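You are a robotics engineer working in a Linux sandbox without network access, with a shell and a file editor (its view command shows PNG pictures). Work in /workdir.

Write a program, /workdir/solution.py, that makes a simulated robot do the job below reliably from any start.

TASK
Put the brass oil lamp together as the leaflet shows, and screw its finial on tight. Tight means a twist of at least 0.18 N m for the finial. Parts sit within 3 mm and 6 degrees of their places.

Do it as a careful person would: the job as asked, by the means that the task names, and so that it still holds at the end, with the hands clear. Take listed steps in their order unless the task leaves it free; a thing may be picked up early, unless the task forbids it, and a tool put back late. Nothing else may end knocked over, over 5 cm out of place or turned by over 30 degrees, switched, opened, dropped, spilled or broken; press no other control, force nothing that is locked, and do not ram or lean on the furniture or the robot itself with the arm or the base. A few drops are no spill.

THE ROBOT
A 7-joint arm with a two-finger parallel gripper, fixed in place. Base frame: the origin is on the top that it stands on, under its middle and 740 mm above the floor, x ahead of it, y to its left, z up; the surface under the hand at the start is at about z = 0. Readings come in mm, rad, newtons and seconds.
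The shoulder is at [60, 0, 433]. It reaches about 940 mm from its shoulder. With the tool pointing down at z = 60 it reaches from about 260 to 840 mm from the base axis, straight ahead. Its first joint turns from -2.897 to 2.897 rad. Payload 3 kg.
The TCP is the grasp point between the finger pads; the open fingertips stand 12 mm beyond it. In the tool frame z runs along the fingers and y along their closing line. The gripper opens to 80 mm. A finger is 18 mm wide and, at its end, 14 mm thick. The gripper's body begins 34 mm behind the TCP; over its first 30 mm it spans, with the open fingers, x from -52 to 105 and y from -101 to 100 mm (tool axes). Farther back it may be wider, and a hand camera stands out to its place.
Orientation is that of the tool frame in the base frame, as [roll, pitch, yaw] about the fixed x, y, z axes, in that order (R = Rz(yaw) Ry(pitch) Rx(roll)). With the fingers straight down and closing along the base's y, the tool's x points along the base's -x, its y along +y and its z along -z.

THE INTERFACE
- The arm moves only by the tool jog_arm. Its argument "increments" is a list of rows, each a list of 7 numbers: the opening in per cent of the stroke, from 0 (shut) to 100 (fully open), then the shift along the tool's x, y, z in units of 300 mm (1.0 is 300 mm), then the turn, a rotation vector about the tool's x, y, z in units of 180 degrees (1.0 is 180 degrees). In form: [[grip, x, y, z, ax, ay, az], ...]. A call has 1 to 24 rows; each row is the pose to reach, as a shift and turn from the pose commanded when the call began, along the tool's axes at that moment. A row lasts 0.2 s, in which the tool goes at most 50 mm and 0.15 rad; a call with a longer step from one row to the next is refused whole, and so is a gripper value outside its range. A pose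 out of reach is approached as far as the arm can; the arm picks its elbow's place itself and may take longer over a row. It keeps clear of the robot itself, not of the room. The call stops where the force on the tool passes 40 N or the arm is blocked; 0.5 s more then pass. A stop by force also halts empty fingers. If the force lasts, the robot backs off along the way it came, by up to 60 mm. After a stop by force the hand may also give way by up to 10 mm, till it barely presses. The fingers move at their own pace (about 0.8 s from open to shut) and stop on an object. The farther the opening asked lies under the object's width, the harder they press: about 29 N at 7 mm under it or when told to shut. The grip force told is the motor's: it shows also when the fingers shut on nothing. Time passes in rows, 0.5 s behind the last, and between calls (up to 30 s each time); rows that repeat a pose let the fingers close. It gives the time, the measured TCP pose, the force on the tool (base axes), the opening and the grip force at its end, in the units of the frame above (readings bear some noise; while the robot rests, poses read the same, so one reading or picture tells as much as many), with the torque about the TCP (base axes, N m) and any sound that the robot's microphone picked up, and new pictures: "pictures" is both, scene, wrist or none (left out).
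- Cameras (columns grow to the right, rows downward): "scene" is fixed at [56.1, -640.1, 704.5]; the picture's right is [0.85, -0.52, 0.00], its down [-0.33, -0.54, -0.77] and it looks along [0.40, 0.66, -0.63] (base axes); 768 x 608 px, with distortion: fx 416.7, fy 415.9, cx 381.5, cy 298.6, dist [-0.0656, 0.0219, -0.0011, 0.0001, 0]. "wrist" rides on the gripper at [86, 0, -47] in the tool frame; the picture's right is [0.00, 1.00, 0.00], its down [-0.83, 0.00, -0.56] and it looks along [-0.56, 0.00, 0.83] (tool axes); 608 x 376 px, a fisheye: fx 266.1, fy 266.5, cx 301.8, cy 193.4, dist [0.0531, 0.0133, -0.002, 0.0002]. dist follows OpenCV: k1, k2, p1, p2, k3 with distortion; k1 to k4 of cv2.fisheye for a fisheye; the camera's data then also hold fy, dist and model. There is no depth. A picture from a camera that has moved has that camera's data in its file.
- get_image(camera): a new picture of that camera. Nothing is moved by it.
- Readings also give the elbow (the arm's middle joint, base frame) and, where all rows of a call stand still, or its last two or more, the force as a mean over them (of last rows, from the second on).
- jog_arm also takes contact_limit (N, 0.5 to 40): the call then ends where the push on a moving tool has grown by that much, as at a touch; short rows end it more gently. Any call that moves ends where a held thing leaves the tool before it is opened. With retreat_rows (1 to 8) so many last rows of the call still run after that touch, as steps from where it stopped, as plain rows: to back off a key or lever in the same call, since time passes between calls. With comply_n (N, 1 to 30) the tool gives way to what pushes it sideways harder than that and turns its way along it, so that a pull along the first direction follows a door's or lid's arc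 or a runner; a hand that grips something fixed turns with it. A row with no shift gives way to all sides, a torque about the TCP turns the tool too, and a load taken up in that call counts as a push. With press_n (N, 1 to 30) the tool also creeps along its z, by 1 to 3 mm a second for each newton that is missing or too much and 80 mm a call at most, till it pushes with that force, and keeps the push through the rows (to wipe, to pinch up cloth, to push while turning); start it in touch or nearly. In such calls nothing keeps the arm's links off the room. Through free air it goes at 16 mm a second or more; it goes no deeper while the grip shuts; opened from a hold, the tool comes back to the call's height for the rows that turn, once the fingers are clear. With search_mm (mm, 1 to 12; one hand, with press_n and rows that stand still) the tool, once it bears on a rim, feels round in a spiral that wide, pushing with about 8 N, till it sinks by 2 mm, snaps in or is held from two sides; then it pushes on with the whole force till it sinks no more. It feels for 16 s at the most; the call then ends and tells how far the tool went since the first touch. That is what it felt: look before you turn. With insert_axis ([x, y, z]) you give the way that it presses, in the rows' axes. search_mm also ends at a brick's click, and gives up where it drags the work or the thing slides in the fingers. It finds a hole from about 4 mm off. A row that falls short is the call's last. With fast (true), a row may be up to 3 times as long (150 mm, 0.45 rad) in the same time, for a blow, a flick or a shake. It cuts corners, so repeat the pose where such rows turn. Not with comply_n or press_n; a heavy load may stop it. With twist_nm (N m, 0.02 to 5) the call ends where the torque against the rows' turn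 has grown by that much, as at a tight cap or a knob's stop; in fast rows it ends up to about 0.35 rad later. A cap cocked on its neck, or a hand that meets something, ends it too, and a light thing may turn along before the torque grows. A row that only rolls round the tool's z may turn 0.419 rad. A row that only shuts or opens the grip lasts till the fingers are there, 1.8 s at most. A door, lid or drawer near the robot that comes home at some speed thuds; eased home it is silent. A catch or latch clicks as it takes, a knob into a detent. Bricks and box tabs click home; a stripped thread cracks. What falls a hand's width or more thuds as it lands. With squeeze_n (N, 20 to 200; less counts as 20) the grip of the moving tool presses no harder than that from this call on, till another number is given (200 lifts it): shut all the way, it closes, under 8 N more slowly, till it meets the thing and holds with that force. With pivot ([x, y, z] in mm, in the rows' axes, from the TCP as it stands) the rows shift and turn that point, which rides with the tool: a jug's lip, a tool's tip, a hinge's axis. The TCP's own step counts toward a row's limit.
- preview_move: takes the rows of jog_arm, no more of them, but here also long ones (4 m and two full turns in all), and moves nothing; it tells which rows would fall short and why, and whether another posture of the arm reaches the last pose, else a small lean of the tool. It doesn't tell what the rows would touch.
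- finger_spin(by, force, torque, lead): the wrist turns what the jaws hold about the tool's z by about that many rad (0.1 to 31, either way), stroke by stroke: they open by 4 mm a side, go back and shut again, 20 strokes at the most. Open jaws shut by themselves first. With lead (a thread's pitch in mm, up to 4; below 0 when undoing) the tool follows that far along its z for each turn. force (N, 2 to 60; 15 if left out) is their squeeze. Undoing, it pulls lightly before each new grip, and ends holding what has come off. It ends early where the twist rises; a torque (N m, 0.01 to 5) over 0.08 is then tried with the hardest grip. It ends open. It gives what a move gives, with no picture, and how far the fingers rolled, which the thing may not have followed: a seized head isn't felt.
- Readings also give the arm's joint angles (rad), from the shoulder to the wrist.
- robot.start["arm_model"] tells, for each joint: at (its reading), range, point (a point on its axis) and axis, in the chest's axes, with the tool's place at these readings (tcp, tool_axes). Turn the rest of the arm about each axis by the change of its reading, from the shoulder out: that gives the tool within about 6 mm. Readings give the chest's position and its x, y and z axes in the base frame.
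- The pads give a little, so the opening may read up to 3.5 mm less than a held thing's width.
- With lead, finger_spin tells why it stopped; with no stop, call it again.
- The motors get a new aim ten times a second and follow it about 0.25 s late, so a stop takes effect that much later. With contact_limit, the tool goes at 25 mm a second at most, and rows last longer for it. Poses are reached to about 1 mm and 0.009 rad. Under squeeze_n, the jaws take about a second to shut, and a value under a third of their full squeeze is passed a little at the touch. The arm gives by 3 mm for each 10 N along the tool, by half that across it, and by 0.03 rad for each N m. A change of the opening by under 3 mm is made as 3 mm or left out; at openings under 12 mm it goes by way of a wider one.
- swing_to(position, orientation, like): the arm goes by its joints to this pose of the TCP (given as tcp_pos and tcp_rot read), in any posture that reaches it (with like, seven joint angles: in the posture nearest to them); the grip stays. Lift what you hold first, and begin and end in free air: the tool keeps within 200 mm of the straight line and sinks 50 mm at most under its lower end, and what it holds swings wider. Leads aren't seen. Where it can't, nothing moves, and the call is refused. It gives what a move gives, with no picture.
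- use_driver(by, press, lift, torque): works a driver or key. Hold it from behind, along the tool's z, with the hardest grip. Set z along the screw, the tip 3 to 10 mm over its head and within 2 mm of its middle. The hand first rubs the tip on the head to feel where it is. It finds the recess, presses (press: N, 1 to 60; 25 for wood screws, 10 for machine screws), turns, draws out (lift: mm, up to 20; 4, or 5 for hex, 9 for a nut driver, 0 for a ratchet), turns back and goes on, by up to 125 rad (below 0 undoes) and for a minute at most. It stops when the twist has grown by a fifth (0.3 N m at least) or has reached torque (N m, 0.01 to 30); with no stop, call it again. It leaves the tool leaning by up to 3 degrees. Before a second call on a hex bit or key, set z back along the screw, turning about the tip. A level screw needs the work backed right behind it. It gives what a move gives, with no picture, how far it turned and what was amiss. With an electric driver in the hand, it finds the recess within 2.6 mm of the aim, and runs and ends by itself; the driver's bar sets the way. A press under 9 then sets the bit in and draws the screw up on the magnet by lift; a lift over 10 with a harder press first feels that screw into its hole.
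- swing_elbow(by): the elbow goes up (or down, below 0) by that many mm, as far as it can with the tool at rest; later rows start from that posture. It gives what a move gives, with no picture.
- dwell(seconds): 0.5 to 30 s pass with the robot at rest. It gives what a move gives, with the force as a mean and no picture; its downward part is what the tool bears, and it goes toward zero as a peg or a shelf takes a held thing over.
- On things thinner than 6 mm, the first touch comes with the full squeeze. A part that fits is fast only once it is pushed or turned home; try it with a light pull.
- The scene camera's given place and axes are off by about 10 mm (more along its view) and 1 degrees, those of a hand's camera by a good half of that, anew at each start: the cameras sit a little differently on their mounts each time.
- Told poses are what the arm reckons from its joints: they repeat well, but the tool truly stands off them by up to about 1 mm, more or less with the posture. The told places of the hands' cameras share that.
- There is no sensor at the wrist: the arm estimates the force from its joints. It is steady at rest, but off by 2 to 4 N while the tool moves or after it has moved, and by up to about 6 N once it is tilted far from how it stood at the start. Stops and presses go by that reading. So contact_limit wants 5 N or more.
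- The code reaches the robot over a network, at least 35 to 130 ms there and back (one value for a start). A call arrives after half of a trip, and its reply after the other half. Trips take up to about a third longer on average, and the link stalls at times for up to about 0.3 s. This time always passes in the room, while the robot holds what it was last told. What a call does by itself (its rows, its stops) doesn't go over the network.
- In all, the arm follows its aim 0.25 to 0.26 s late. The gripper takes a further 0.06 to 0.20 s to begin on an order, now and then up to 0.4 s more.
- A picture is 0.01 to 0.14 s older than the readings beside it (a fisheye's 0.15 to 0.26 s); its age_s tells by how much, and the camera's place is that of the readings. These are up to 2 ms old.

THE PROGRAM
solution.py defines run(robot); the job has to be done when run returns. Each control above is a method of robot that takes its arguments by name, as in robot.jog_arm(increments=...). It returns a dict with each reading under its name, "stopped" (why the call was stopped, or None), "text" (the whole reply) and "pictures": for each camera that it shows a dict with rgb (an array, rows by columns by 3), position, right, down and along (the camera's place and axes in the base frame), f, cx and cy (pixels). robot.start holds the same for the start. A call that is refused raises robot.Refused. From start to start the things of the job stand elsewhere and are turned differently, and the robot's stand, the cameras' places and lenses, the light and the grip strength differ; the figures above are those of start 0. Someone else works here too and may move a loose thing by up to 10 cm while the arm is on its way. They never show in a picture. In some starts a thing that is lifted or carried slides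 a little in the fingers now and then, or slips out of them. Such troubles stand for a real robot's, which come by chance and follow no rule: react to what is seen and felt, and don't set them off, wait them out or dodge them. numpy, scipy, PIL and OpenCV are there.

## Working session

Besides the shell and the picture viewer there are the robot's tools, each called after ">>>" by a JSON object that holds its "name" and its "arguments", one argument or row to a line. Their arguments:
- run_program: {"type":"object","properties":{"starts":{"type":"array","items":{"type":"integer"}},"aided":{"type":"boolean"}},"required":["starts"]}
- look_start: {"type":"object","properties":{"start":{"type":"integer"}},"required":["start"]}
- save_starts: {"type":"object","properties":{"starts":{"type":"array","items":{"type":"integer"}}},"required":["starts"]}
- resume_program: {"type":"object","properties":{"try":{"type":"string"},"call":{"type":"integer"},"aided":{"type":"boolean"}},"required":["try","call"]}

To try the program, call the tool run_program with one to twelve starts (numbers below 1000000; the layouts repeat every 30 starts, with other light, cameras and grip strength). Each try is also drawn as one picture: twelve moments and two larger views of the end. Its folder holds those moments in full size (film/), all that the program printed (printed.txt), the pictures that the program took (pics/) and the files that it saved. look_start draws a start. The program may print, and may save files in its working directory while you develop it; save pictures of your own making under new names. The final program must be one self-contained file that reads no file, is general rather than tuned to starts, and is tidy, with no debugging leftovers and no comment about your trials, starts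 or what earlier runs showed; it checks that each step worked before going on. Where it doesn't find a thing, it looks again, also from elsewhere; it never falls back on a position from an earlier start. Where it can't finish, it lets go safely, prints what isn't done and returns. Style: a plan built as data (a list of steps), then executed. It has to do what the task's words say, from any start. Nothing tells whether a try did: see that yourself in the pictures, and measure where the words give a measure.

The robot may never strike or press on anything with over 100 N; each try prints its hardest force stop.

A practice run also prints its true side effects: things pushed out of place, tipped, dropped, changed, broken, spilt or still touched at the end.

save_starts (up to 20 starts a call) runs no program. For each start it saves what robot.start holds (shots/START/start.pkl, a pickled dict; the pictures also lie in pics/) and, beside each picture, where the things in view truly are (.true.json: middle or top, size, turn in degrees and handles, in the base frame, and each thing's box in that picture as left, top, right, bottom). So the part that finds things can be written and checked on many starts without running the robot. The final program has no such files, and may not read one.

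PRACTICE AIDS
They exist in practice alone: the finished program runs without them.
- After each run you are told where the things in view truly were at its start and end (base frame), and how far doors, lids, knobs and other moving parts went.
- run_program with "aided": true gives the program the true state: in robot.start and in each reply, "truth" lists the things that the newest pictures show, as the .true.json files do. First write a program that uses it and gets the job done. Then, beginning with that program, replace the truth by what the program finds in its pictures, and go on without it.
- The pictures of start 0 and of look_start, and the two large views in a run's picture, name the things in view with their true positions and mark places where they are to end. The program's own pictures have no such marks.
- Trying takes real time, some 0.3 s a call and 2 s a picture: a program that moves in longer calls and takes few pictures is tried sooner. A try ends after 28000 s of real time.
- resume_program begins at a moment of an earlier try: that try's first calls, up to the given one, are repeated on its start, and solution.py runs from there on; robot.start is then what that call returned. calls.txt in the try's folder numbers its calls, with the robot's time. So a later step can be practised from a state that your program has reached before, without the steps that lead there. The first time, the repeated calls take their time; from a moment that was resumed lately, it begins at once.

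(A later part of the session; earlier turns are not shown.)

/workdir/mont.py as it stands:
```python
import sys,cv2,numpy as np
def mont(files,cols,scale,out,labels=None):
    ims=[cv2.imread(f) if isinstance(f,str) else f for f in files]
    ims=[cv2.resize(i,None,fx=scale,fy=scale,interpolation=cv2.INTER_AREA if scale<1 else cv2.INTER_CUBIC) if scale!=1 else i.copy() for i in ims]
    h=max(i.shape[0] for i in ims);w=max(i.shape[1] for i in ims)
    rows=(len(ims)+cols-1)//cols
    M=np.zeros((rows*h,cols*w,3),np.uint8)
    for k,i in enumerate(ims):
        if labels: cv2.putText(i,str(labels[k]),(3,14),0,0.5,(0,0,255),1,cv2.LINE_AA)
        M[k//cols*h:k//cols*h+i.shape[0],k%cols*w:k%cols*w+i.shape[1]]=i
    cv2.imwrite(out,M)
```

```bash
cd /workdir && cat src/c_parts.py src/e_arm.py
```

```text
# ---------------------------------------------------------------- the lamp's parts

class Part:
    """A turned part. outline: (height, radius) corners from its bottom to its top.

    width is what the fingers close on, toe how far over its bottom their tips may reach.
    """

    def __init__(self, name, outline, width=0.0, toe=1.5):
        self.name, self.width, self.toe = name, width, toe
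        self.outline = np.array(outline, float)
        self.height, self.radius = self.outline.max(axis=0)
        self.belly = self.outline[self.outline[:, 1] == self.radius, 0].mean()
        heights = np.linspace(0, self.height, 100)
        self.balance = np.average(heights, weights=np.interp(heights, *self.outline.T) ** 2)
        self.tipping = np.arctan2(self.outline[0, 1], self.balance)

    @cached_property
    def rests(self):
        """The ways in which it can rest on the table, upright first."""
        centre = np.array([self.balance, 0])
        corners = np.vstack([self.outline, self.outline * [1, -1]])
        corners = corners[ConvexHull(corners).vertices]
        rests = []
        for a, b in zip(corners, np.roll(corners, -1, axis=0)):
            along = unit(b - a)
            down = np.array([along[1], -along[0]])
            if down[1] >= 0 and a @ along < centre @ along < b @ along and np.linalg.norm(b - a) > 2:
                rests.append(Rest(self, np.arccos(-down[0]), (a - [self.height / 2, 0]) @ down))
        even = np.allclose(self.outline, self.outline[::-1] * [-1, 1] + [self.height, 0])
        return sorted((rest for rest in rests if rest.lean < 1.6 or not even), key=lambda rest: rest.lean)


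class Rest(NamedTuple):
    """A way of resting: the lean of the part's axis from upright, and the height of its middle."""
    part: Part
    lean: float
    height: float

    def at(self, x, y, azimuth=0.0):
        axis = np.sin(self.lean) * heading(azimuth) + np.cos(self.lean) * UP
        return Body(self.part, np.array([x, y, self.height]) - axis * self.part.height / 2, axis)


FOOT = Part("foot", [(0, 60), (5, 60), (11.3, 51.2), (32, 20)])
BELL = Part("bell", [(0, 20), (6, 20), (13, 12.3), (18, 10.5)], 40)
VASE = Part("vase", [(0, 12), (8, 18), (11.5, 18), (23, 11), (30, 10)], 36)
DISC = Part("disc", [(0, 23), (6.5, 23), (10.5, 14), (12, 5)], 46)
SPOOL = Part("spool", [(0, 12), (2.5, 12), (5, 8), (19, 8), (21.5, 12), (24, 12)], 24)
LARGE_DISH = Part("large dish", [(0, 23), (11.3, 52), (15, 52), (15, 11), (26, 11)], 22, toe=10.5)
BALL = Part("ball", [(0, 9.8), (8.5, 15), (11.5, 15), (20, 9.8)], 30)
SMALL_DISH = Part("small dish", [(0, 15), (7.4, 36), (10.5, 36), (10.5, 11), (22, 11)], 22, toe=12)
CONE = Part("cone", [(0, 11), (6, 15), (12, 15)], 30)
FINIAL = Part("finial", [(0, 10), (3, 10), (7, 13.5), (16.5, 13.5), (37, 2.7), (44, 1.3)], 27, toe=6)
STACK = [BELL, VASE, DISC, SPOOL, LARGE_DISH, BALL, SMALL_DISH, CONE]
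ROD = Part("rod", [(0, 2.5), (207, 2.5)])
BORE = 3.5
TIP = 2.35


def seat_of(part):
    """The height of a part's bottom on the finished lamp."""
    order = [FOOT] + STACK + [FINIAL]
    return sum(lower.height for lower in order[:order.index(part)])


class Body(NamedTuple):
    """A part at a place: the middle of its bottom face, and its axis."""
    part: Part
    base: np.ndarray
    axis: np.ndarray = UP

    @property
    def middle(self):
        return self.base + self.axis * self.part.height / 2

    @property
    def top(self):
        return self.base + self.axis * self.part.height

    @property
    def is_upright(self):
        return self.axis[2] > 0.99

    def shifted(self, shift):
        return Body(self.part, self.base + shift, self.axis)

    def seen_from(self, pose):
        return Body(self.part, pose.R.T @ (self.base - pose.p), pose.R.T @ self.axis)

    def carried_by(self, pose):
        return Body(self.part, pose.R @ self.base + pose.p, pose.R @ self.axis)

    def rings(self, count):
        """Points round each corner of the outline."""
        u, v = square_to(self.axis)
        angles = np.linspace(0, 2 * np.pi, count, endpoint=False)[:, None]
        heights, radii = self.part.outline.T[..., None, None]
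        return self.base + heights * self.axis + radii * (np.cos(angles) * u + np.sin(angles) * v)

    def slices(self):
        """Convex pieces, as points, that make up the body; they are short, for a lens that bends lines."""
        rings = self.rings(24)
        for a, b in zip(rings, rings[1:]):
            steps = np.linspace(a, b, int(np.linalg.norm(a[0] - b[0]) / 40) + 2)
            yield from map(np.vstack, zip(steps, steps[1:]))

    def points(self):
        return self.rings(16).reshape(-1, 3)

    def posts(self, margin):
        """Upright cylinders that hold the body: its wide part and what stands over that."""
        points = self.points()
        spread = np.hypot(*(points - self.middle)[:, :2].T)
        shoulder = points[spread > 0.7 * spread.max(), 2].max()
        over = spread[points[:, 2] >= shoulder + 1]
        posts = [Post(self.middle[:2], spread.max(), shoulder, margin, points[:, 2].min())]
        return posts + [Post(self.middle[:2], over.max() + 3, points[:, 2].max(), margin, shoulder)] if len(over) else posts


def leaflet_blocks(x, y, facing):
    """The slanted leaflet, whose lower edge has its middle at x, y, and the wall behind it."""
    edge, back = np.array([x, y, 0.0]), -heading(facing)
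    side, slope = np.cross(UP, back), unit(134 * UP - 265 * back)
    normals = np.array([slope, side, -side, UP, back, -back])
    return [Block(normals, normals @ edge + [0, 210, 210, 265, 193, 0], 16.0),
            Block(-back[None], -back[None] @ edge - 193, 25.0)]


# ---------------------------------------------------------------- moving the arm

TWIST = 0.25  # N m; the finial needs 0.18, and the arm's reading of it is coarse


class Failure(Exception):
    """A step that did not work, with the reason."""


class OutOfReach(Failure):
    """A move for which no pose is in reach and clear."""


class GiveUp(Exception):
    """A state from which the job cannot go on."""


class Arm:
    """The robot, moved by poses in the base frame."""

    def __init__(self, robot):
        self.robot, self.reply = robot, robot.start
        self.opening = 80.0
        self.calls_left = 1500

    @property
    def pose(self):
        return Pose(np.array(self.reply["tcp_pos"], float),
                    Rotation.from_euler("xyz", self.reply["tcp_rot"]).as_matrix())

    @property
    def joints(self):
        return np.array(self.reply["joint angles"], float)

    @property
    def gap(self):
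        return self.reply["finger_gap"]

    def call(self, control, **arguments):
        self.calls_left -= 1
        if self.calls_left == 0:
            raise GiveUp("it takes too many moves")
        try:
            self.reply = getattr(self.robot, control)(**arguments)
        except self.robot.Refused as refusal:
            raise Failure(f"{control} was refused: {refusal}") from refusal
        return self.reply

    def rows(self, poses):
        here = self.pose
        return [[float(v) for v in (self.opening / 0.8, *(here.R.T @ (to.p - here.p) / 300),
                                    *(rotvec(here.R.T @ to.R) / np.pi))] for to in poses]

    def follow(self, poses, **options):
        """Runs through the poses; tells whether it got to the last."""
        for first in range(0, len(poses), 23):
            batch = poses[first:first + 23]
            self.call("jog_arm", increments=self.rows(batch + batch[-1:]), pictures="none", **options)
            if self.reply["stopped"] or not self.pose.is_like(batch[-1], 4.0, 0.04):
                return False
        return True

    def line(self, goal, step=35.0, **options):
        return self.follow(self.pose.between(goal, step, step / 300), **options)

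    def reaches(self, poses):
        """Asks the robot whether it can run through these poses from where it is."""
        try:
            return "would fall short" not in self.robot.preview_move(increments=self.rows(poses))["text"]
        except self.robot.Refused:
            return False

    def set_opening(self, opening, **options):
        self.opening = float(np.clip(opening, 0, 80))
        self.follow([self.pose], **options)

    def swing(self, q, halvings=2):
        """Goes by the joints to a posture, in shorter stages if the robot asks for it; tells whether it got there."""
        goal = tool_pose(q)
        try:
            self.call("swing_to", position=goal.p.tolist(), like=[float(v) for v in q],
                      orientation=Rotation.from_matrix(goal.R).as_euler("xyz").tolist())
        except Failure:
            if halvings == 0:
                raise
            return self.swing((self.joints + q) / 2, halvings - 1) and self.swing(q, halvings - 1)
        return not self.reply["stopped"] and self.pose.is_like(goal, 8.0, 0.06)

    def feel_for_hole(self):
        """Presses lightly downward and feels round in a spiral, till what is held sinks."""
        self.call("jog_arm", increments=self.rows([self.pose] * 3), pictures="none",
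                  press_n=5, search_mm=4, insert_axis=(-self.pose.R[2]).tolist())

    def turn_in(self, angle):
        """Spins what is between the fingers down its thread; tells whether it came to a stop."""
        self.call("finger_spin", by=angle, lead=1.0, force=15, torque=TWIST)
        self.opening = self.gap
        return bool(self.reply["stopped"])

    def wrench(self, start, opening):
        """One brisk tightening stroke with a hard grip; tells whether it met the twist that is wanted."""
        self.line(start)
        self.set_opening(0, squeeze_n=34)
        here = self.pose
        self.follow([here.rolled(angle) for angle in (0.2, 0.4, 0.6)], twist_nm=TWIST)
        met = "torque grew" in (self.reply["stopped"] or "")
        self.set_opening(opening)
        return met

    def picture(self):
        self.call("jog_arm", increments=self.rows([self.pose]), pictures="wrist")
        return self.reply["pictures"]["wrist"]


# ---------------------------------------------------------------- planning the moves

TABLE = Block(UP[None], np.zeros(1), 1.0)


def hand_spheres(opening, held=None):
    spheres = np.vstack([HAND, finger_points(opening)])
    if held is not None:
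        points = held.points()
        spheres = np.vstack([spheres, np.c_[points, np.zeros(len(points))]])
    return spheres


def clearance(pose, q, hand, obstacles):
    """The room left round the hand and the forearm in one posture."""
    return min(room_left(placed(hand, pose.R, pose.p), obstacles), room_left(arm_spheres(q)[4:], obstacles))


class Station(NamedTuple):
    """Poses to be run through in straight lines, and the posture for the first."""
    poses: list
    q: np.ndarray
    cost: float


def is_clear(poses, hand, obstacles, least=0.0):
    """Whether the hand has room on straight lines through the poses."""
    path = poses[:1] + [p for a, b in zip(poses, poses[1:]) for p in a.between(b, 30, 0.3)]
    return all(room_left(placed(hand, p.R, p.p), obstacles) >= least for p in path[::-1])


def stations(options, hand, obstacles, near):
    """Those of the (poses, cost) options that are in reach and clear, the best first."""
    found = []
    for poses, cost in options:
        if not is_clear(poses, hand, obstacles):
            continue
        joints = [posture(poses[-1])]
        for pose in poses[-2::-1]:
            joints.append(None if joints[-1] is None else solve_joints(pose, joints[-1]))
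        if joints[-1] is not None and all(room_left(arm_spheres(q)[4:], obstacles) >= 0 for q in joints):
            effort = max(map(strain, joints)) + 0.02 * joints[0][4] ** 2 + 0.005 * (joints[-1][6] - near[6]) ** 2
            found.append(Station(poses, joints[-1], cost + effort))
    return sorted(found, key=lambda station: station.cost)


def raised(q, height):
    """A posture like q with the tool at this height at least, and at an easy reach."""
    pose = tool_pose(q)
    if pose.p[2] >= height:
        return q
    wrist = (pose.p - TOOL_LENGTH * pose.R[:, 2] - SHOULDER) * [1, 1, 0]
    reach = np.linalg.norm(wrist)
    outward = np.clip(np.clip(reach, 400, 620) - reach, pose.p[2] - height, height - pose.p[2])
    return solve_joints(pose.at_height(height).shifted(unit(wrist) * outward), q)


def joint_line(a, b, spacing=0.08):
    """Closely spaced postures from one to another."""
    return np.linspace(a, b, int(np.ceil(np.max(np.abs(b - a) * [2, 2, 2, 2, 1, 1, 0.6]) / spacing)) + 1)


def stages(a, b):
    """Postures that lead on to b, so many that the tool keeps near a straight line from each to the next."""
    places = np.array([tool_pose(q).p for q in joint_line(a, b, 0.3)])
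    if len(places) < 2:
        return []
    bend = np.linalg.norm(places - np.linspace(places[0], places[-1], len(places)), axis=1).max()
    if bend < 140 and places[:, 2].min() > places[[0, -1], 2].min() - 30:
        return [b]
    return stages(a, (a + b) / 2) + stages((a + b) / 2, b)


def route(start, goal, hand, obstacles):
    """Postures that lead from one to another: the lowest clear way, else the one with most room."""
    ends = min(0.0, *(clearance(tool_pose(q), q, hand, obstacles) for q in (start, goal)))
    best, most = None, -12.0
    for heights in [(0, 0), (130, 130), (0, 280), (280, 0), (280, 280), (350, 350), (440, 440)]:
        vias = [raised(start, heights[0]), raised(goal, heights[1])]
        if any(q is None for q in vias):
            continue
        legs = list(zip([start, *vias], [*vias, goal]))
        room = min(clearance(tool_pose(q), q, hand, obstacles) for leg in legs for q in joint_line(*leg)) - ends
        if room > most:
            best, most = legs, room
        if room > -1:
            break
    if best is None:
        raise OutOfReach("no clear way leads there")
    return [q for leg in best for q in stages(*leg)]
```

```bash
cd /workdir && cat src/g_job.py
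```

```text
# ---------------------------------------------------------------- grips

AZIMUTHS = np.radians(np.arange(0, 360, 10))
TILT_RANGE = (-0.55, 0.93)
ON_TABLE = (3, 3, 0, 0, 0, 3)
IN_HAND = (3, 1, 3, 0, 0, 0)
ASKEW = (3, 1, 3, 0.5, 1.5, 0)
SEARCH_SPOTS = [(0, 330), (0.6, 330), (1.2, 330), (0.8, 560), (0.3, 620), (-0.3, 620), (-0.8, 560),
                (-1.2, 330), (-0.6, 330)]


def tip_depth(tilt):
    """How far the fingers' lowest corner lies under the TCP."""
    return 12 * np.cos(tilt) + 9 * abs(np.sin(tilt))


def upright_grip(body, azimuth, tilt):
    back = max(0.0, 12 * np.sin(tilt) - 9 * np.cos(tilt))
    return Pose(body.base + (body.part.toe + tip_depth(tilt)) * UP - back * heading(azimuth), hand_down(azimuth, tilt))


def threading_grips(body):
    """(pose, cost) of the grips that lean the hand out of the rod's way, or that let it spin the finial."""
    tilts = {0.0: 0.0} if body.part is FINIAL else {0.72: 0.0, 0.85: 0.07}
    return [(upright_grip(body, azimuth, tilt), cost) for azimuth in AZIMUTHS for tilt, cost in tilts.items()]


def moving_grips(body):
    """(pose, cost) of the grips to move a body by; those by which it can be stood up cost the least."""
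    if body.is_upright:
        return [(upright_grip(body, azimuth, tilt), 0.0) for azimuth in AZIMUTHS[::2] for tilt in (-0.4, 0.0, 0.4)]
    lean, toward = np.arccos(np.clip(body.axis[2], -1, 1)), np.arctan2(body.axis[1], body.axis[0])
    belly = body.base + body.part.belly * body.axis
    grips = []
    for azimuth in toward + (np.array([0, np.pi]) if lean < 3 else AZIMUTHS[::3]):
        turn = np.copysign(lean, np.cos(azimuth - toward))
        for tilt in (-0.52, -0.4, -0.2, 0.0, 0.25, 0.5, 0.75, 0.9):
            left = abs(tilt + turn - np.clip(tilt + turn, *TILT_RANGE))
            along = np.clip(tip_depth(0.9) + 2.5 - body.part.belly, 0, 7) if left < 0.8 else 2.0
            place = belly + along * unit(body.axis * [1, 1, 0] + 1e-9) * np.sin(lean)
            grips.append((Pose(place, hand_down(azimuth, tilt)).at_height(max(place[2], tip_depth(tilt) + 2)),
                          min(left, 0.7 + 0.05 * left)))
    return grips


def approaches(grips):
    """Ways to each grip, along the fingers or from above, with two stops to look from."""
    return [([grip.shifted(120 * way), grip.shifted(40 * way), grip], cost + extra) for grip, cost in grips
            for way, extra in ((-grip.R[:, 2], 0.0), (UP, 0.01))]


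def opening_for(part):
    return part.width + (12 if part.width < 2 * part.radius else 16)


def upright_tilt(held):
    """The hand's tilt at which the held part stands upright."""
    return np.arctan2(held.axis[0], -held.axis[2])


def upright_at(held, R, base):
    """The tool's pose, turned about as R, in which the held part stands upright at base."""
    R = spin(np.cross(R @ held.axis, UP)) @ R
    return Pose(base - R @ held.base, R)


def rod_room(held):
    """How far the rod can pass through the held part before it comes close to the hand or the camera."""
    lengths = np.arange(0, 150.0)
    x, _, z = (held.base + lengths[:, None] * held.axis).T
    return lengths[np.argmax(((z < -31) & (x < 24)) | (z < 0.38 * x - 88) | (x > 70))]


# ---------------------------------------------------------------- the job

class Job:
    """The arm, what it knows of the table, and what it holds (in the tool's frame)."""

    def __init__(self, robot):
        self.arm = Arm(robot)
        self.world = World(robot.start["pictures"]["wrist"], self.arm.pose)
        self.bearing = work_bearing(View(robot.start["pictures"]["scene"]), self.arm.pose.p)
        self.held = None
        self.way_out, self.visited = None, []
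        self.last_seen = {}
        self.tight_strokes = 0

    # -------- getting about

    def hand(self):
        return hand_spheres(self.arm.gap, self.held)

    def look(self):
        view = self.world.view(self.arm.picture(), self.arm.pose, self.arm.gap)
        self.check_hold()
        self.world.take_in(view, self.held)
        self.last_seen |= {part: thing.body.base for part, thing in self.world.named.items()}
        return view

    def check_hold(self):
        if self.held is not None and self.arm.gap < self.held.part.width - 6:
            part = self.held.part
            self.release()
            raise Failure(f"the {part.name} slipped out of the fingers")

    def move(self, goal, step=20.0, **options):
        arrived = self.arm.line(goal, step, **options)
        self.check_hold()
        return arrived

    def leave(self):
        """Goes back the way by which the hand came in among things."""
        if self.way_out is not None:
            goal, self.way_out = self.way_out, None
            self.move(Pose(goal.p, self.arm.pose.R), 20 if self.held is None else 12)

    def travel(self, goal):
        for q in route(self.arm.joints, goal, self.hand(), self.world.obstacles()):
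            arrived = self.arm.swing(q)
            self.check_hold()
            if not arrived:
                raise Failure("the arm does not get where it should")

    def visit(self, options, without=None):
        """Goes to the first pose of the best (poses, cost) option that is in reach and clear; gives its poses.

        Options like those that were already used in this step come later.
        """
        options = [(poses, cost + 0.3 * sum(map(poses[-1].is_like, self.visited))) for poses, cost in options]
        for station in stations(options, self.hand(), self.world.obstacles(without), self.arm.joints)[:12:3]:
            with suppress(OutOfReach):
                self.travel(station.q)
                if len(station.poses) == 1 or self.arm.reaches(station.poses[1:]):
                    self.visited.append(station.poses[-1])
                    return station.poses
        raise OutOfReach("no pose for it is in reach and clear")

    def camera_over(self, spot, R, height):
        return Pose(spot - R @ self.world.mount.p, R).at_height(height)

    def look_down_on(self, spot, height, turn=0.0):
        """Looks from straight over a spot; turn is how far the camera should stand from the arm's side."""
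        azimuth = bearing_of(spot) + np.pi + turn
        self.visit([([self.camera_over(spot, hand_down(azimuth + more, tilt), height)], 0.3 * more ** 2 - 0.1 * tilt)
                    for more in np.arange(-0.9, 1.0, 0.3) for tilt in (-0.2, 0.1, 0.3, 0.5)])
        return self.look()

    # -------- finding things

    def survey(self):
        """Looks over the table from high up, further round each time till the foot and the leaflet are seen."""
        arm, world = self.arm, self.world
        arm.line(arm.pose.at_height(400))
        sweep = np.array([-0.7, 0, 0.7]) * (1 if bearing_of(arm.pose.p) < self.bearing else -1)
        for turns in (sweep, [1.4, 0.35, -0.35, -1.4]):
            for bearing in self.bearing + np.array(turns):
                pose = Pose(SHOULDER + 400 * heading(bearing), hand_down(bearing + np.pi, 0.25)).at_height(400)
                with suppress(OutOfReach):
                    self.visit([([pose], 0.0)])
                    world.views.append(self.look())
            if FOOT in world.named:
                world.calibrate()
                if world.find_leaflet(self.bearing):
                    return

    def is_surveyed(self):
        return FOOT in self.world.named and bool(self.world.walls)

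    def calibrate(self):
        """Looks down on the rod from three sides, to learn how the camera sits on the hand."""
        world = self.world
        for turn in (-1.5, 0.0, 1.5):
            with suppress(OutOfReach):
                view = self.look_down_on(self.find(FOOT).base, 245, turn)
                world.views.append(view)
                tip = view.round_spot(self.find(FOOT).base + ROD.height * UP, UP, TIP, 11)
                world.tips += [] if tip is None else [(view, tip)]
        self.find(FOOT)
        if world.calibrate() < 0.6 and len(world.tips) >= 2:
            world.lamp = self.find(FOOT).base
            world.remove(FOOT)
            self.search(lambda: len(world.named) == len(world.rests))

    def is_calibrated(self):
        return self.world.lamp is not None

    def search(self, found, first=()):
        """Looks down on one spot of the table after the other, till found() is true."""
        spots = [SHOULDER + reach * heading(self.bearing + turn) for turn, reach in SEARCH_SPOTS]
        for spot in [*first, *spots]:
            if found():
                return
            with suppress(OutOfReach):
                self.look_down_on(spot, 260)

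    def find(self, part):
        """Where a part is on the table; it is looked for if that is not known."""
        world = self.world
        if part not in world.named:
            world.expect_anyhow(part)
            self.search(lambda: part in world.named, [self.last_seen[part]] if part in self.last_seen else [])
        if part not in world.named:
            raise Failure(f"the {part.name} is nowhere to be seen")
        return world.named[part].body

    # -------- picking up and putting down

    def take(self, part, grips):
        """Picks a part up by one of grips(body), unless it is no longer where and as it had been seen."""
        arm, world = self.arm, self.world
        body = self.find(part)
        arm.set_opening(opening_for(part))
        poses = self.visit(approaches(grips(body)), part)
        self.way_out = poses[0]
        for stop in range(2):
            view = self.look()
            seen = world.named[part].body if part in world.named else None
            if seen is None or np.linalg.norm(seen.middle - body.middle) > 10 or seen.axis @ body.axis < 0.95:
                return self.leave()
            close = fit_close(view, view.unhidden(world.bodies(part)), seen, ON_TABLE)
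            if close is not None and unit(view.camera.p - seen.middle)[2] > 0.45:
                poses, body = [pose.shifted(close.middle - body.middle) for pose in poses], close
            if not is_clear(poses[stop:], self.hand(), world.obstacles(part), -2.0):
                return self.leave()
            if not (self.move(poses[1]) if stop == 0 else self.move(poses[2], 5, contact_limit=8)):
                raise Failure(f"the fingers met something on their way to the {part.name}")

        arm.set_opening(0, squeeze_n=60)
        view = world.view(arm.picture(), arm.pose, arm.gap)
        gripped = fit_close(view, view.unhidden(world.bodies(part)), body, ON_TABLE) or body
        if abs(arm.gap - part.width + 0.6) > 2.5 or np.linalg.norm(gripped.middle - body.middle) > 4:
            arm.set_opening(opening_for(part))
            raise Failure(f"the fingers did not close on the {part.name} as they should")
        self.held = gripped.seen_from(arm.pose)
        world.remove(part)
        self.leave()

    def release(self):
        part = self.held.part
        self.last_seen[part] = self.held.carried_by(self.arm.pose).base
        self.held = None
        self.world.expect_anyhow(part)
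        self.arm.set_opening(opening_for(part))

    def feel_out(self, view):
        """Measures anew how the held part sits in the fingers."""
        body, unhidden = self.held.carried_by(view.tool), view.unhidden(self.world.bodies())
        found = fit_close(view, unhidden, body, ASKEW)
        if found is None or found.axis @ body.axis > np.cos(0.09):
            found = fit_close(view, unhidden, body, IN_HAND) or body
        self.held = found.seen_from(view.tool)

    def is_handy(self, station):
        """Whether the held part, if set down at this station, is easy to pick up again."""
        body = self.held.carried_by(station.poses[1])
        if body.axis[2] > np.cos(body.part.tipping):
            grips = threading_grips(Body(body.part, body.middle * [1, 1, 0]))[::9]
        else:
            grips = sorted(moving_grips(body), key=lambda grip: grip[1])[:2]
        found = stations(approaches(grips), hand_spheres(opening_for(body.part)), self.world.obstacles(), station.q)
        return bool(found) and found[0].cost < 0.45

    def put_down(self):
        """Sets the held part on a free spot, as nearly upright as the hand can turn it."""
        arm, world, hand = self.arm, self.world, self.hand()
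        upright = upright_tilt(self.held)
        tilt = np.clip(upright, *TILT_RANGE)
        if self.held.part is FINIAL and abs(upright - tilt) > FINIAL.tipping - 0.05:
            tilt = np.arcsin(arm.pose.R[2, 0])
        height = 1.5 - (hand[:, :3] @ hand_down(0.0, tilt)[2] - hand[:, 3]).min()
        spots = [SHOULDER * [1, 1, 0] + reach * heading(self.bearing + turn)
                 for reach in (340, 400, 460, 520) for turn in np.arange(-1.2, 1.21, 0.15)]
        spots = sorted(filter(world.is_free, spots), key=lambda spot: np.linalg.norm(spot - arm.pose.p))[:8]
        turns = [hand_down(azimuth, tilt) for azimuth in AZIMUTHS[::3]]
        downs = [Pose(spot - R @ self.held.middle, R).at_height(height) for spot in spots for R in turns]
        found = stations([([down.shifted(50 * UP), down, down.shifted(-60 * down.R[:, 2])],
                           np.linalg.norm(down.p - arm.pose.p) / 3000) for down in downs],
                         hand, world.obstacles(), arm.joints)
        best = list(islice(filter(self.is_handy, found), 4)) or found[:4]
        _, down, self.way_out = self.visit([(station.poses, 0.0) for station in best])
        self.move(down.shifted(4 * UP), 10)
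        self.move(down.shifted(-2.5 * UP), 0.8, contact_limit=5)
        self.release()
        self.leave()
        self.look()

    def fetch(self, part):
        """Gets a part into the hand, upright; it is first stood up or moved if it cannot be gripped so."""
        if self.held is not None:
            self.put_down()
        for _ in range(8):
            if not self.find(part).is_upright:
                self.stand_up(part)
                continue
            try:
                self.take(part, threading_grips)
            except OutOfReach:
                self.stand_up(part)
            if self.held is not None:
                return
        raise Failure(f"the {part.name} could not be picked up")

    def stand_up(self, part):
        self.take(part, moving_grips)
        if self.held is not None:
            self.put_down()

    # -------- at the lamp

    def over_rod(self, R, height):
        return upright_at(self.held, R, self.world.lamp + height * UP)

    def held_height(self):
        return self.held.carried_by(self.arm.pose).base[2]

    def lowest_on_rod(self):
        seat = seat_of(self.held.part)
        return seat if self.held.part is FINIAL else max(seat + 0.5, ROD.height - rod_room(self.held))

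    def sight(self):
        """Holds the camera straight over the rod, to measure its tip and the held part; gives the hand's axes."""
        world = self.world
        for _ in range(4):
            tilt, points = upright_tilt(self.held), self.held.points()
            past = next(t for t in tilt - np.arange(0, 3, 0.05)
                        if ((points - world.mount.p) @ hand_down(0.0, t)[0]).max() < -9)
            height = ROD.height + 22 - (points @ hand_down(0.0, past)[2]).min()
            levels = (ROD.height + 22, self.lowest_on_rod())
            poses = self.visit([([self.camera_over(world.lamp, hand_down(azimuth, past), height),
                                  *(self.over_rod(hand_down(azimuth, tilt), level) for level in levels)], 0.0)
                                for azimuth in AZIMUTHS], FOOT)
            lamp, view = world.lamp, self.look()
            self.feel_out(view)
            tip = view.round_spot(lamp + ROD.height * UP, UP, TIP, 7)
            if tip is not None and np.array_equal(lamp, world.lamp):
                world.lamp = view.on_level(tip, ROD.height) * [1, 1, 0]
                if abs(upright_tilt(self.held) - tilt) < 0.08:
                    return poses[1].R
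        raise Failure("the tip of the rod is not seen")

    def enter(self):
        """Brings the held part's bore over the rod's tip."""
        part = self.held.part
        for _ in range(3):
            R = self.sight()
            if abs(self.held.axis[1]) > 0.15 or (part is FINIAL and abs(upright_tilt(self.held)) > 0.15):
                raise Failure(f"the {part.name} sits askew in the fingers")
            self.way_out = self.over_rod(R, ROD.height + 22)
            self.move(self.way_out, 10)
            self.move(self.over_rod(R, ROD.height + 4), 5)
            if part is not FINIAL:
                self.move(self.over_rod(R, ROD.height - 7), 1.0, contact_limit=6)
            if self.held_height() > ROD.height - 5:
                self.arm.feel_for_hole()
                self.check_hold()
            aside = self.held.carried_by(self.arm.pose).base - self.world.lamp
            if aside[2] < ROD.height - 3 and np.hypot(*aside[:2]) < 5:
                self.way_out = self.way_out.shifted(aside * [1, 1, 0])
                return
            self.leave()
        raise Failure(f"the {part.name} does not go onto the rod")

    def thread(self, part):
        """Slides a part down the rod as far as the hand can go with it, and lets it go."""
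        self.fetch(part)
        self.enter()
        for _ in range(2):
            if self.move(self.arm.pose.shifted((self.lowest_on_rod() - self.held_height()) * UP), 5, contact_limit=8):
                break
        if self.held_height() > ROD.height - 15:
            raise Failure(f"the {part.name} does not slide down the rod")
        self.release()

    def start_thread(self, part):
        self.fetch(part)
        self.enter()
        self.held = None
        self.world.expect_anyhow(part)
        self.arm.turn_in(6.0)

    def screw_tight(self, part):
        """Spins the finial down its thread, and then twists it with a hard grip."""
        arm = self.arm
        seated = Body(part, self.world.lamp + seat_of(part) * UP)
        arm.set_opening(opening_for(part))
        self.way_out, grip = self.visit([([grip.shifted(50 * UP), grip], cost)
                                         for grip, cost in threading_grips(seated)], FOOT)
        loose = self.tight_strokes == 0
        self.move(grip.shifted(25 * UP), 10)
        if not self.move(grip.shifted(4.0 * loose * UP), 4, contact_limit=8):
            raise Failure(f"the fingers met something on their way to the {part.name}")
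        for _ in range(5 * loose):
            stopped = arm.turn_in(14.0)
            arm.line(arm.pose.at_height(grip.p[2] if stopped else max(grip.p[2], arm.pose.p[2])), 3)
            if stopped:
                break
        start = arm.pose.rolled(-0.6)
        self.tight_strokes = sum(arm.wrench(start, opening_for(part)) for _ in range(4))

    def sits_at(self, part, lowest, highest):
        """Looks from the side, and from other sides if need be, whether a part sits this far over its seat."""
        world = self.world
        if self.held is not None or part in world.named:
            return False
        middle = world.lamp + (seat_of(part) + part.height / 2) * UP
        options = []
        for azimuth in AZIMUTHS[::2]:
            R, camera = hand_down(azimuth, -0.35), middle + 190 * heading(azimuth) + 75 * UP
            behind = np.c_[middle + np.linspace(0.2, 2.5, 12)[:, None] * (middle - camera), np.zeros(12)]
            options.append(([Pose(camera - R @ world.mount.p, R)], 0.1 * (room_left(behind, world.walls[:1]) < 0)))
        self.arm.set_opening(80)
        for _ in range(3):
            self.visit(options)
            error = world.height_error(self.look(), part)
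            if part in world.named:
                return False
            if error is not None and lowest <= error <= highest:
                world.remove(part)
                return True
        return False

    def is_seated(self, part):
        seated = self.sits_at(part, -5, 5)
        self.world.stacked += [part] * seated
        return seated

    def is_on_thread(self, part):
        on_thread = self.sits_at(part, -5, 11)
        self.world.stacked += [part] * on_thread
        return on_thread

    def is_tight(self, part):
        return self.tight_strokes >= 2 and self.sits_at(part, -5, 5)

    def let_go(self):
        """Leaves the hand empty and clear, as far as that can be done."""
        self.arm.calls_left = 80
        for act in (self.leave, lambda: self.held is None or self.put_down(), self.leave):
            with suppress(Failure, GiveUp):
                act()


def bearing_of(point):
    return np.arctan2(point[1], point[0] - SHOULDER[0])


def work_bearing(scene, fallback):
    """The way from the shoulder to the brass that the fixed camera shows on the table."""
    places = [scene.on_level(blob.edge.mean(axis=0), 10) for blob in scene.blobs if blob.on_table.mean() > 0.6]
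    return bearing_of(np.mean([p for p in places if np.linalg.norm(p - SHOULDER) < 1000] or [fallback], axis=0))


# ---------------------------------------------------------------- the plan

class Step(NamedTuple):
    text: str
    action: Callable
    check: Callable
    arguments: tuple = ()


PLAN = [
    Step("find the lamp's foot and the leaflet", Job.survey, Job.is_surveyed),
    Step("measure the camera and find the parts", Job.calibrate, Job.is_calibrated),
    *(Step(f"put the {part.name} on the rod", Job.thread, Job.is_seated, (part,)) for part in STACK),
    Step("start the finial on its thread", Job.start_thread, Job.is_on_thread, (FINIAL,)),
    Step("screw the finial tight", Job.screw_tight, Job.is_tight, (FINIAL,)),
]
ATTEMPTS = 6


def carry_out(job, step):
    job.visited.clear()
    for _ in range(ATTEMPTS):
        try:
            step.action(job, *step.arguments)
        except Failure as failure:
            print(f"{step.text}: {failure}")
        with suppress(Failure):
            job.leave()
            if step.check(job, *step.arguments):
                return
    raise GiveUp(f"it did not work in {ATTEMPTS} attempts")


def run(robot):
    job = Job(robot)
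    for number, step in enumerate(PLAN):
        try:
            carry_out(job, step)
        except GiveUp as reason:
            job.let_go()
            print(f"Stopped, as {reason}. Not done: " + "; ".join(rest.text for rest in PLAN[number:]))
            return
    print("The lamp is put together and its finial is tight.")
```

```bash
cd /workdir && cat src/f_world.py dev_tail.py vt.py
```

```text
# ---------------------------------------------------------------- knowing the table

class Sighting:
    """The outline of one thing in one view."""

    def __init__(self, view, edge):
        self.view, self.edge, self.fits = view, thinned(edge, 60), {}

    def fit(self, rest):
        if rest not in self.fits:
            self.fits[rest] = fit_rest(self.view, self.edge, rest)
        return self.fits[rest]


class Thing:
    """Something of brass on the table, known by its sightings."""

    def __init__(self):
        self.sightings, self.body, self.rest = [], None, None

    def cost(self, rest):
        return sum(sighting.fit(rest).cost for sighting in self.sightings[-7:])

    def take_as(self, rest):
        self.rest = rest
        self.body = self.sightings[-1].fit(rest).body


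class World:
    """What the wrist camera has shown: its own mount, the loose parts, the lamp and the leaflet."""

    def __init__(self, picture, tool):
        camera = View(picture).camera
        self.mount = self.told_mount = Pose(tool.R.T @ (camera.p - tool.p), tool.R.T @ camera.R)
        self.views, self.things, self.named, self.walls = [], [], {}, []
        self.rests = {part: part.rests[:1] for part in [FOOT] + STACK} | {FINIAL: FINIAL.rests}
        self.lamp, self.stacked, self.tips = None, [], []

    def view(self, picture, tool, opening):
        view = View(picture, tool, opening)
        view.mount_at(self.mount)
        return view

    def lamp_bodies(self):
        if self.lamp is None:
            return []
        return [Body(ROD, self.lamp)] + [Body(p, self.lamp + seat_of(p) * UP) for p in [FOOT] + self.stacked]

    def bodies(self, without=None):
        """All that is known to stand on the table, but for one part (FOOT: the whole lamp)."""
        loose = [thing.body for thing in self.things if thing is not self.named.get(without)]
        return loose + ([] if without is FOOT else self.lamp_bodies())

    def obstacles(self, without=None):
        loose = [thing.body for thing in self.things if thing is not self.named.get(without)]
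        posts = [post for body in loose for post in body.posts(3.0)]
        if without is not FOOT and self.lamp is not None:
            posts += [Post(self.lamp[:2], 45, 22, 3.0), Post(self.lamp[:2], 5, ROD.height, 10.0)]
            posts += [post for body in self.lamp_bodies()[1:] for post in body.posts(6.0)]
        return [TABLE] + STAND + self.walls + posts

    def is_free(self, spot):
        """Whether there is bare table round a spot, with room for the hand over it."""
        if room_left(np.array([[*spot[:2], 30, 50], [*spot[:2], 100, 110]]), self.obstacles()[1:]) < 0:
            return False
        ring = np.vstack([circle(spot, UP, radius, 12) for radius in (30, 70)])
        return np.any([view.lookup(view.green, view.project(ring)) for view in self.views], axis=0).all()

    def take_in(self, view, held=None):
        """Notes the things that a view shows whole, and forgets those in whose place it shows the table."""
        in_hand = [] if held is None else [held.carried_by(view.tool)]
        if self.lamp is not None:
            self.follow_lamp(view, view.unhidden(self.bodies(FOOT) + in_hand))
        unhidden = view.unhidden(self.lamp_bodies() + in_hand)
        self.things = [thing for thing in self.things if bare_share(view, thing.body, unhidden) < 0.6]
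        rests = [rest for rests in self.rests.values() for rest in rests]
        for blob in view.blobs:
            if blob.on_table.mean() > 0.7 and view.lookup(unhidden, blob.edge).mean() > 0.85:
                self.note(Sighting(view, blob.edge[blob.on_table]), rests)
        self.name_things()

    def note(self, sighting, rests):
        """Adds a sighting to the thing at its place, if one of these rests explains it."""
        view = sighting.view
        place = view.on_level(sighting.edge.mean(axis=0), 10)
        if not rests or view.distance_to(place) > min(700, 2.2 * view.camera.p[2]):
            return
        rest = min(rests, key=lambda rest: sighting.fit(rest).cost)
        body, cost = sighting.fit(rest)
        if cost < 0:
            thing = next((t for t in self.things if np.linalg.norm(t.body.middle - body.middle) < 22), None)
            if thing is None:
                self.things.append(thing := Thing())
            thing.sightings.append(sighting)
            thing.take_as(rest)

    def expect_anyhow(self, part):
        """From now on the part may be on the table in any of its rests."""
        self.rests[part] = part.rests

    def remove(self, part):
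        """The part is no longer on the table."""
        self.things = [thing for thing in self.things if thing is not self.named.get(part)]
        self.named.pop(part, None)
        self.rests.pop(part, None)

    def follow_lamp(self, view, unhidden):
        """Finds the lamp anew if the view shows the table in a part of its place."""
        if bare_share(view, Body(FOOT, self.lamp), unhidden) < 0.08:
            return
        line = np.arange(-120, 121, 3.0)
        places = self.lamp + np.stack([*np.meshgrid(line, line), np.zeros((len(line),) * 2)], axis=-1).reshape(-1, 1, 3)
        inner, outer = (view.project(places + circle(z * UP, UP, r, 24)) for z, r in ((5, 56), (0, 65)))
        green, brass = view.green & unhidden, view.brass & unhidden
        scores = (view.lookup(brass, inner) * 1.0 - 2 * view.lookup(green, inner) + view.lookup(green, outer)).mean(axis=1)
        best = places[scores > scores.max() - 0.03, 0].mean(axis=0)
        if scores.max() > 0.9 and np.linalg.norm(best - self.lamp) > 5:
            self.lamp = best

    def height_error(self, view, part):
        """How far over its seat a view from the side shows the part on the rod; None if it does not."""
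        unhidden = view.unhidden([body for body in self.bodies() if body.part not in (ROD, part)])
        evidence = np.where(view.brass, 1.0, np.where(view.green, -1.0, -0.5)) * unhidden
        seated = Body(part, self.lamp + seat_of(part) * UP)
        errors = np.r_[np.arange(-6, 12, 0.5), np.arange(12, ROD.height - seat_of(part), 2.0)]
        shapes = (view.silhouette([seated.shifted(error * UP)]) & unhidden for error in errors)
        scores, areas = np.array([(evidence[shape].sum(), shape.sum()) for shape in shapes]).T
        best = np.argmax(scores)
        view.dbg = (errors[best], scores[best], areas[best])
        return errors[best] if scores[best] > max(40, 0.5 * areas[best]) else None

    def name_things(self):
        """Shares out the parts among the things, so that all sightings are best explained."""
        parts = list(self.rests)
        best = [[min(self.rests[part], key=thing.cost) for part in parts] for thing in self.things]
        costs = np.array([[thing.cost(rest) for rest in rests] for thing, rests in zip(self.things, best)])
        self.named = {}
        for row, column in zip(*linear_sum_assignment(np.minimum(costs, 0).reshape(len(best), len(parts)))):
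            if costs[row, column] < 0:
                self.things[row].take_as(best[row][column])
                self.named[parts[column]] = self.things[row]

    def calibrate(self):
        """Finds the camera's mount with which the views agree best on where things are; gives their spread (pixels)."""
        things = list(self.named.values())
        marks = [(s.view, k, thing.rest.height, s.view.project(s.fit(thing.rest).body.middle))
                 for k, thing in enumerate(things) for s in thing.sightings if s.fit(thing.rest).cost < 0]
        marks += [(view, things.index(self.named[FOOT]), ROD.height, pixel) for view, pixel in self.tips] * 2

        def mount(numbers):
            return Pose(self.told_mount.p + numbers[:3], self.told_mount.R @ spin(numbers[3:6] / 500))

        def misfit(numbers):
            places = numbers[6:].reshape(-1, 2)
            for view in self.views:
                view.mount_at(mount(numbers))
            errors = [view.project(np.r_[places[k], height]) - pixel for view, k, height, pixel in marks]
            return np.r_[np.ravel(errors), numbers[:6] / 15]

        guess = np.r_[np.zeros(6), np.ravel([thing.body.middle[:2] for thing in things])]
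        for scale in (3.0, 0.4):
            result = least_squares(misfit, guess, loss="soft_l1", f_scale=scale, max_nfev=40)
            guess = result.x
        self.mount = mount(result.x)
        self.things, spread = [], np.median(np.abs(misfit(result.x)))
        for view in self.views:
            self.take_in(view)
        return spread

    def find_leaflet(self, bearing):
        """Finds the leaflet by its paper against the table; tells whether it is there."""
        inside = [(a, t) for a in np.linspace(-198, 198, 9) for t in (12, 60, 150)]
        inside += [(a, t) for a in (-198, 198) for t in (30, 90, 120)]
        outside = [(a, -12) for a in np.linspace(-198, 198, 17)]
        outside += [(a, t) for a in (-222, 222) for t in range(0, 121, 20)]
        across, along = np.array(inside + outside).T
        signs = np.r_[np.ones(len(inside)), -np.ones(len(outside))]
        behind, height = np.where(along > 0, 0.451, 1.0) * along, 0.892 * along.clip(0)
        maps = [cv2.GaussianBlur((v.paper * 1.0 - v.green) * v.unhidden(), (0, 0), 4) for v in self.views]

        def scores(places):
            x, y, facing = places.T[..., None]
            c, s = np.cos(facing), np.sin(facing)
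            points = np.stack([x - behind * c - across * s, y - behind * s + across * c, height + 0 * x], axis=-1)
            return np.mean([v.lookup(m, v.project(points)) for v, m in zip(self.views, maps)], axis=0) @ signs

        places = np.array([(*(SHOULDER + r * heading(b))[:2], b + np.pi + turn) for r in range(340, 800, 25)
                           for b in bearing + np.arange(-1.3, 1.3, 0.06) for turn in np.arange(-1.2, 1.21, 0.12)])
        steps = np.stack(np.meshgrid(*[np.linspace(-1, 1, 5)] * 3), axis=-1).reshape(-1, 3) * [24, 24, 0.12]
        for scale in (1, 0.5, 0.25, 0.12, 0):
            leaders = places[np.argsort(-scores(places))[:8]]
            places = (leaders[:, None] + scale * steps).reshape(-1, 3)
        if scores(leaders)[0] > 0.2 * len(signs):
            self.walls = leaflet_blocks(*leaders[0])
        return bool(self.walls)


# ================= dev
import pickle, time, sys, traceback
np.set_printoptions(suppress=True, linewidth=200, precision=1)
LOG=[];T0=time.time();JOB=[None];TR={}
TN={'bell piece':BELL,'vase piece':VASE,'disc piece':DISC,'spool piece':SPOOL,'large oil dish':LARGE_DISH,'ball piece':BALL,'small oil dish':SMALL_DISH,'cone piece':CONE,'finial':FINIAL,'lamp foot':FOOT}
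OUT=open('trace.txt','w')
def say(*x):
    r=JOB[0].arm.reply;print('%6.1f'%r['time'],*x,file=OUT,flush=True)
def _stack(): return '>'.join(f.name for f in traceback.extract_stack()[:-2] if hasattr(Job,f.name) and f.name not in('look',))
_call=Arm.call
def call(s,control,**k):
    if time.time()-T0>2400: raise SystemExit('wall time')
    try: r=_call(s,control,**k)
    except Failure as e: say('  ! refused',e);raise
    for t in r.get('truth') or []:
        if t['name'] in TN: TR[TN[t['name']]]=t
    if r.get('pictures'):
        j=JOB[0];tag=_stack();LOG.append((tag,r,dict(held=None if j.held is None else (j.held.part.name,j.held.base,j.held.axis),lamp=j.world.lamp,mount=tuple(j.world.mount),stacked=[p.name for p in j.world.stacked])));say('  pic',len(LOG)-1,tag,'tcp',np.array(r['tcp_pos']),'gap',r['finger_gap'])
    if r['stopped'] or r.get('heard') or control=='finger_spin': say('  !',control,_stack(),'tcp',np.array(r['tcp_pos']),'gap',r['finger_gap'],'F',r['contact_force'],(r['stopped'] or '')[:110],r.get('heard') or '',r.get('fingers rolled',''))
    return r
Arm.call=call
def err(b):
    t=TR.get(b.part);return '' if t is None else 'err %s tilt %s'%(b.middle-t['centre'],t['tilt'])
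_fc=fit_close
def fit_close(view,unhidden,body,slack):
    c=_fc(view,unhidden,body,slack)
    if c is None: say('    close',body.part.name,False,'n %d bore %d res %.2f'%view.dbg)
    else: say('    close',body.part.name,'moved',c.middle-body.middle,'lean %.0f'%np.degrees(np.arccos(min(1,c.axis@body.axis))),'n %d bore %d res %.2f'%view.dbg,err(c))
    return c
_he=World.height_error
def he(s,view,part):
    e=_he(s,view,part);say('    height',part.name,e,np.array(view.dbg),TR.get(part,{}).get('centre'));return e
World.height_error=he
def wrapm(name,after=None):
    f=getattr(Job,name)
    def g(s,*a,**k):
        try: r=f(s,*a,**k)
        except (Failure,GiveUp) as e: say('  X',name,type(e).__name__,e);raise
        if after: say(name,*after(s,r,*a))
        return r
    setattr(Job,name,g)
wrapm('take',lambda s,r,p,g:(p.name,g.__name__,s.held is not None,'q',s.arm.joints,'tilt %.2f'%np.arcsin(s.arm.pose.R[2,0]),'gap',s.arm.gap,'N',s.arm.reply['finger_force']))
wrapm('sight',lambda s,r:('lamp',s.world.lamp,(s.world.lamp-TR[FOOT]['centre'])[:2] if TR else '','q',s.arm.joints))
wrapm('enter',lambda s,r:(s.held.carried_by(s.arm.pose).base-s.world.lamp,))
wrapm('sits_at',lambda s,r,p,*a:(p.name,r,'real %.0f'%(time.time()-T0),'q',s.arm.joints))
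wrapm('put_down',lambda s,r:([(p.name,t.body.middle,t.body.axis) for p,t in s.world.named.items() if len(s.world.rests[p])>1],))
wrapm('search',lambda s,r,*a:([p.name for p in s.world.named],));wrapm('visit');wrapm('check_hold');wrapm('travel')
_wc=World.calibrate
def wc(s):
    r=_wc(s);say('calibrate',s.mount.p-s.told_mount.p,'spread %.2f'%r,'tips',len(s.tips),'things',len(s.things),'named',len(s.named));return r
World.calibrate=wc
_wr=Arm.wrench
def wr(s,*a):
    if TR and not LOG[-1][0].startswith('screw'): s.picture();say('  before',TR[FINIAL]['yaw'],TR[FOOT]['yaw'])
    r=_wr(s,*a)
    if TR: s.picture()
    say('  wrench',r,(TR[FINIAL]['yaw'],TR[FOOT]['yaw']) if TR else '');return r
Arm.wrench=wr
_sw=Arm.swing
def sw(s,q,*a):
    r=_sw(s,q,*a)
    if not r or np.abs(s.joints-q).max()>0.15: say('  ! swing off',r,q,s.joints)
    return r
Arm.swing=sw
_init=Job.__init__
def init(s,robot): _init(s,robot);JOB[0]=s
Job.__init__=init
_run=run
def run(robot):
    try: _run(robot)
    finally: pickle.dump(LOG,open('log.pkl','wb'))
from core import *
import pickle
from mont import mont
NAMES={'bell piece':BELL,'vase piece':VASE,'disc piece':DISC,'spool piece':SPOOL,'large oil dish':LARGE_DISH,'ball piece':BALL,'small oil dish':SMALL_DISH,'cone piece':CONE,'finial':FINIAL,'lamp foot':FOOT}
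def load(run): return pickle.load(open(f'/workdir/runs/{run}/log.pkl','rb'))
def tool(r): return Pose(np.array(r['tcp_pos'],float),Rotation.from_euler('xyz',r['tcp_rot']).as_matrix())
def view(r): v=View(r['pictures']['wrist'],tool(r),r['finger_gap']);v.rgb=r['pictures']['wrist']['rgb'];return v
def told_mount(v): return Pose(v.tool.R.T@(v.camera.p-v.tool.p),v.tool.R.T@v.camera.R)
def draw(v,k=2,bodies=(),pts=(),box=None,edges=True):
    im=v.rgb[...,::-1].copy();m=~v.unhidden();im[m]=im[m]*0.8+np.array([40,0,0])
    x0=y0=0
    if box is not None:
        x0,y0,x1,y1=[int(b) for b in box];im=cv2.copyMakeBorder(im,300,300,300,300,0)[y0+300:y1+300,x0+300:x1+300]
    im=cv2.resize(im,None,fx=k,fy=k,interpolation=cv2.INTER_CUBIC)
    f=lambda p:tuple(int(round(c)) for c in (np.array(p)-[x0,y0]+0.5)*k-0.5)
    if edges:
      for b in v.blobs:
        for p,t in zip(b.edge,b.on_table): cv2.circle(im,f(p),0 if k<4 else 1,(0,0,255) if t else (255,0,255),-1)
    for b in bodies:
        if b is None: continue
        for ring in v.project(b.rings(40)): cv2.polylines(im,[np.array([f(p) for p in ring])],True,(255,255,0),1)
    for p in pts:
        if p is not None: cv2.drawMarker(im,f(p),(0,255,0),0,8)
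    return im
PARTS={p.name:p for p in NAMES.values()}
def state(entry):
    tag,r,d=entry;v=view(r);v.mount_at(Pose(*d['mount']))
    held=None if d['held'] is None else Body(PARTS[d['held'][0]],d['held'][1],d['held'][2])
    lamp=[] if d['lamp'] is None else [Body(ROD,d['lamp'])]+[Body(p,d['lamp']+seat_of(p)*UP) for p in [FOOT]+[PARTS[n] for n in d['stacked']]]
    T={NAMES[t['name']]:t for t in r.get('truth') or [] if t['name'] in NAMES}
    return v,held,lamp,T
```

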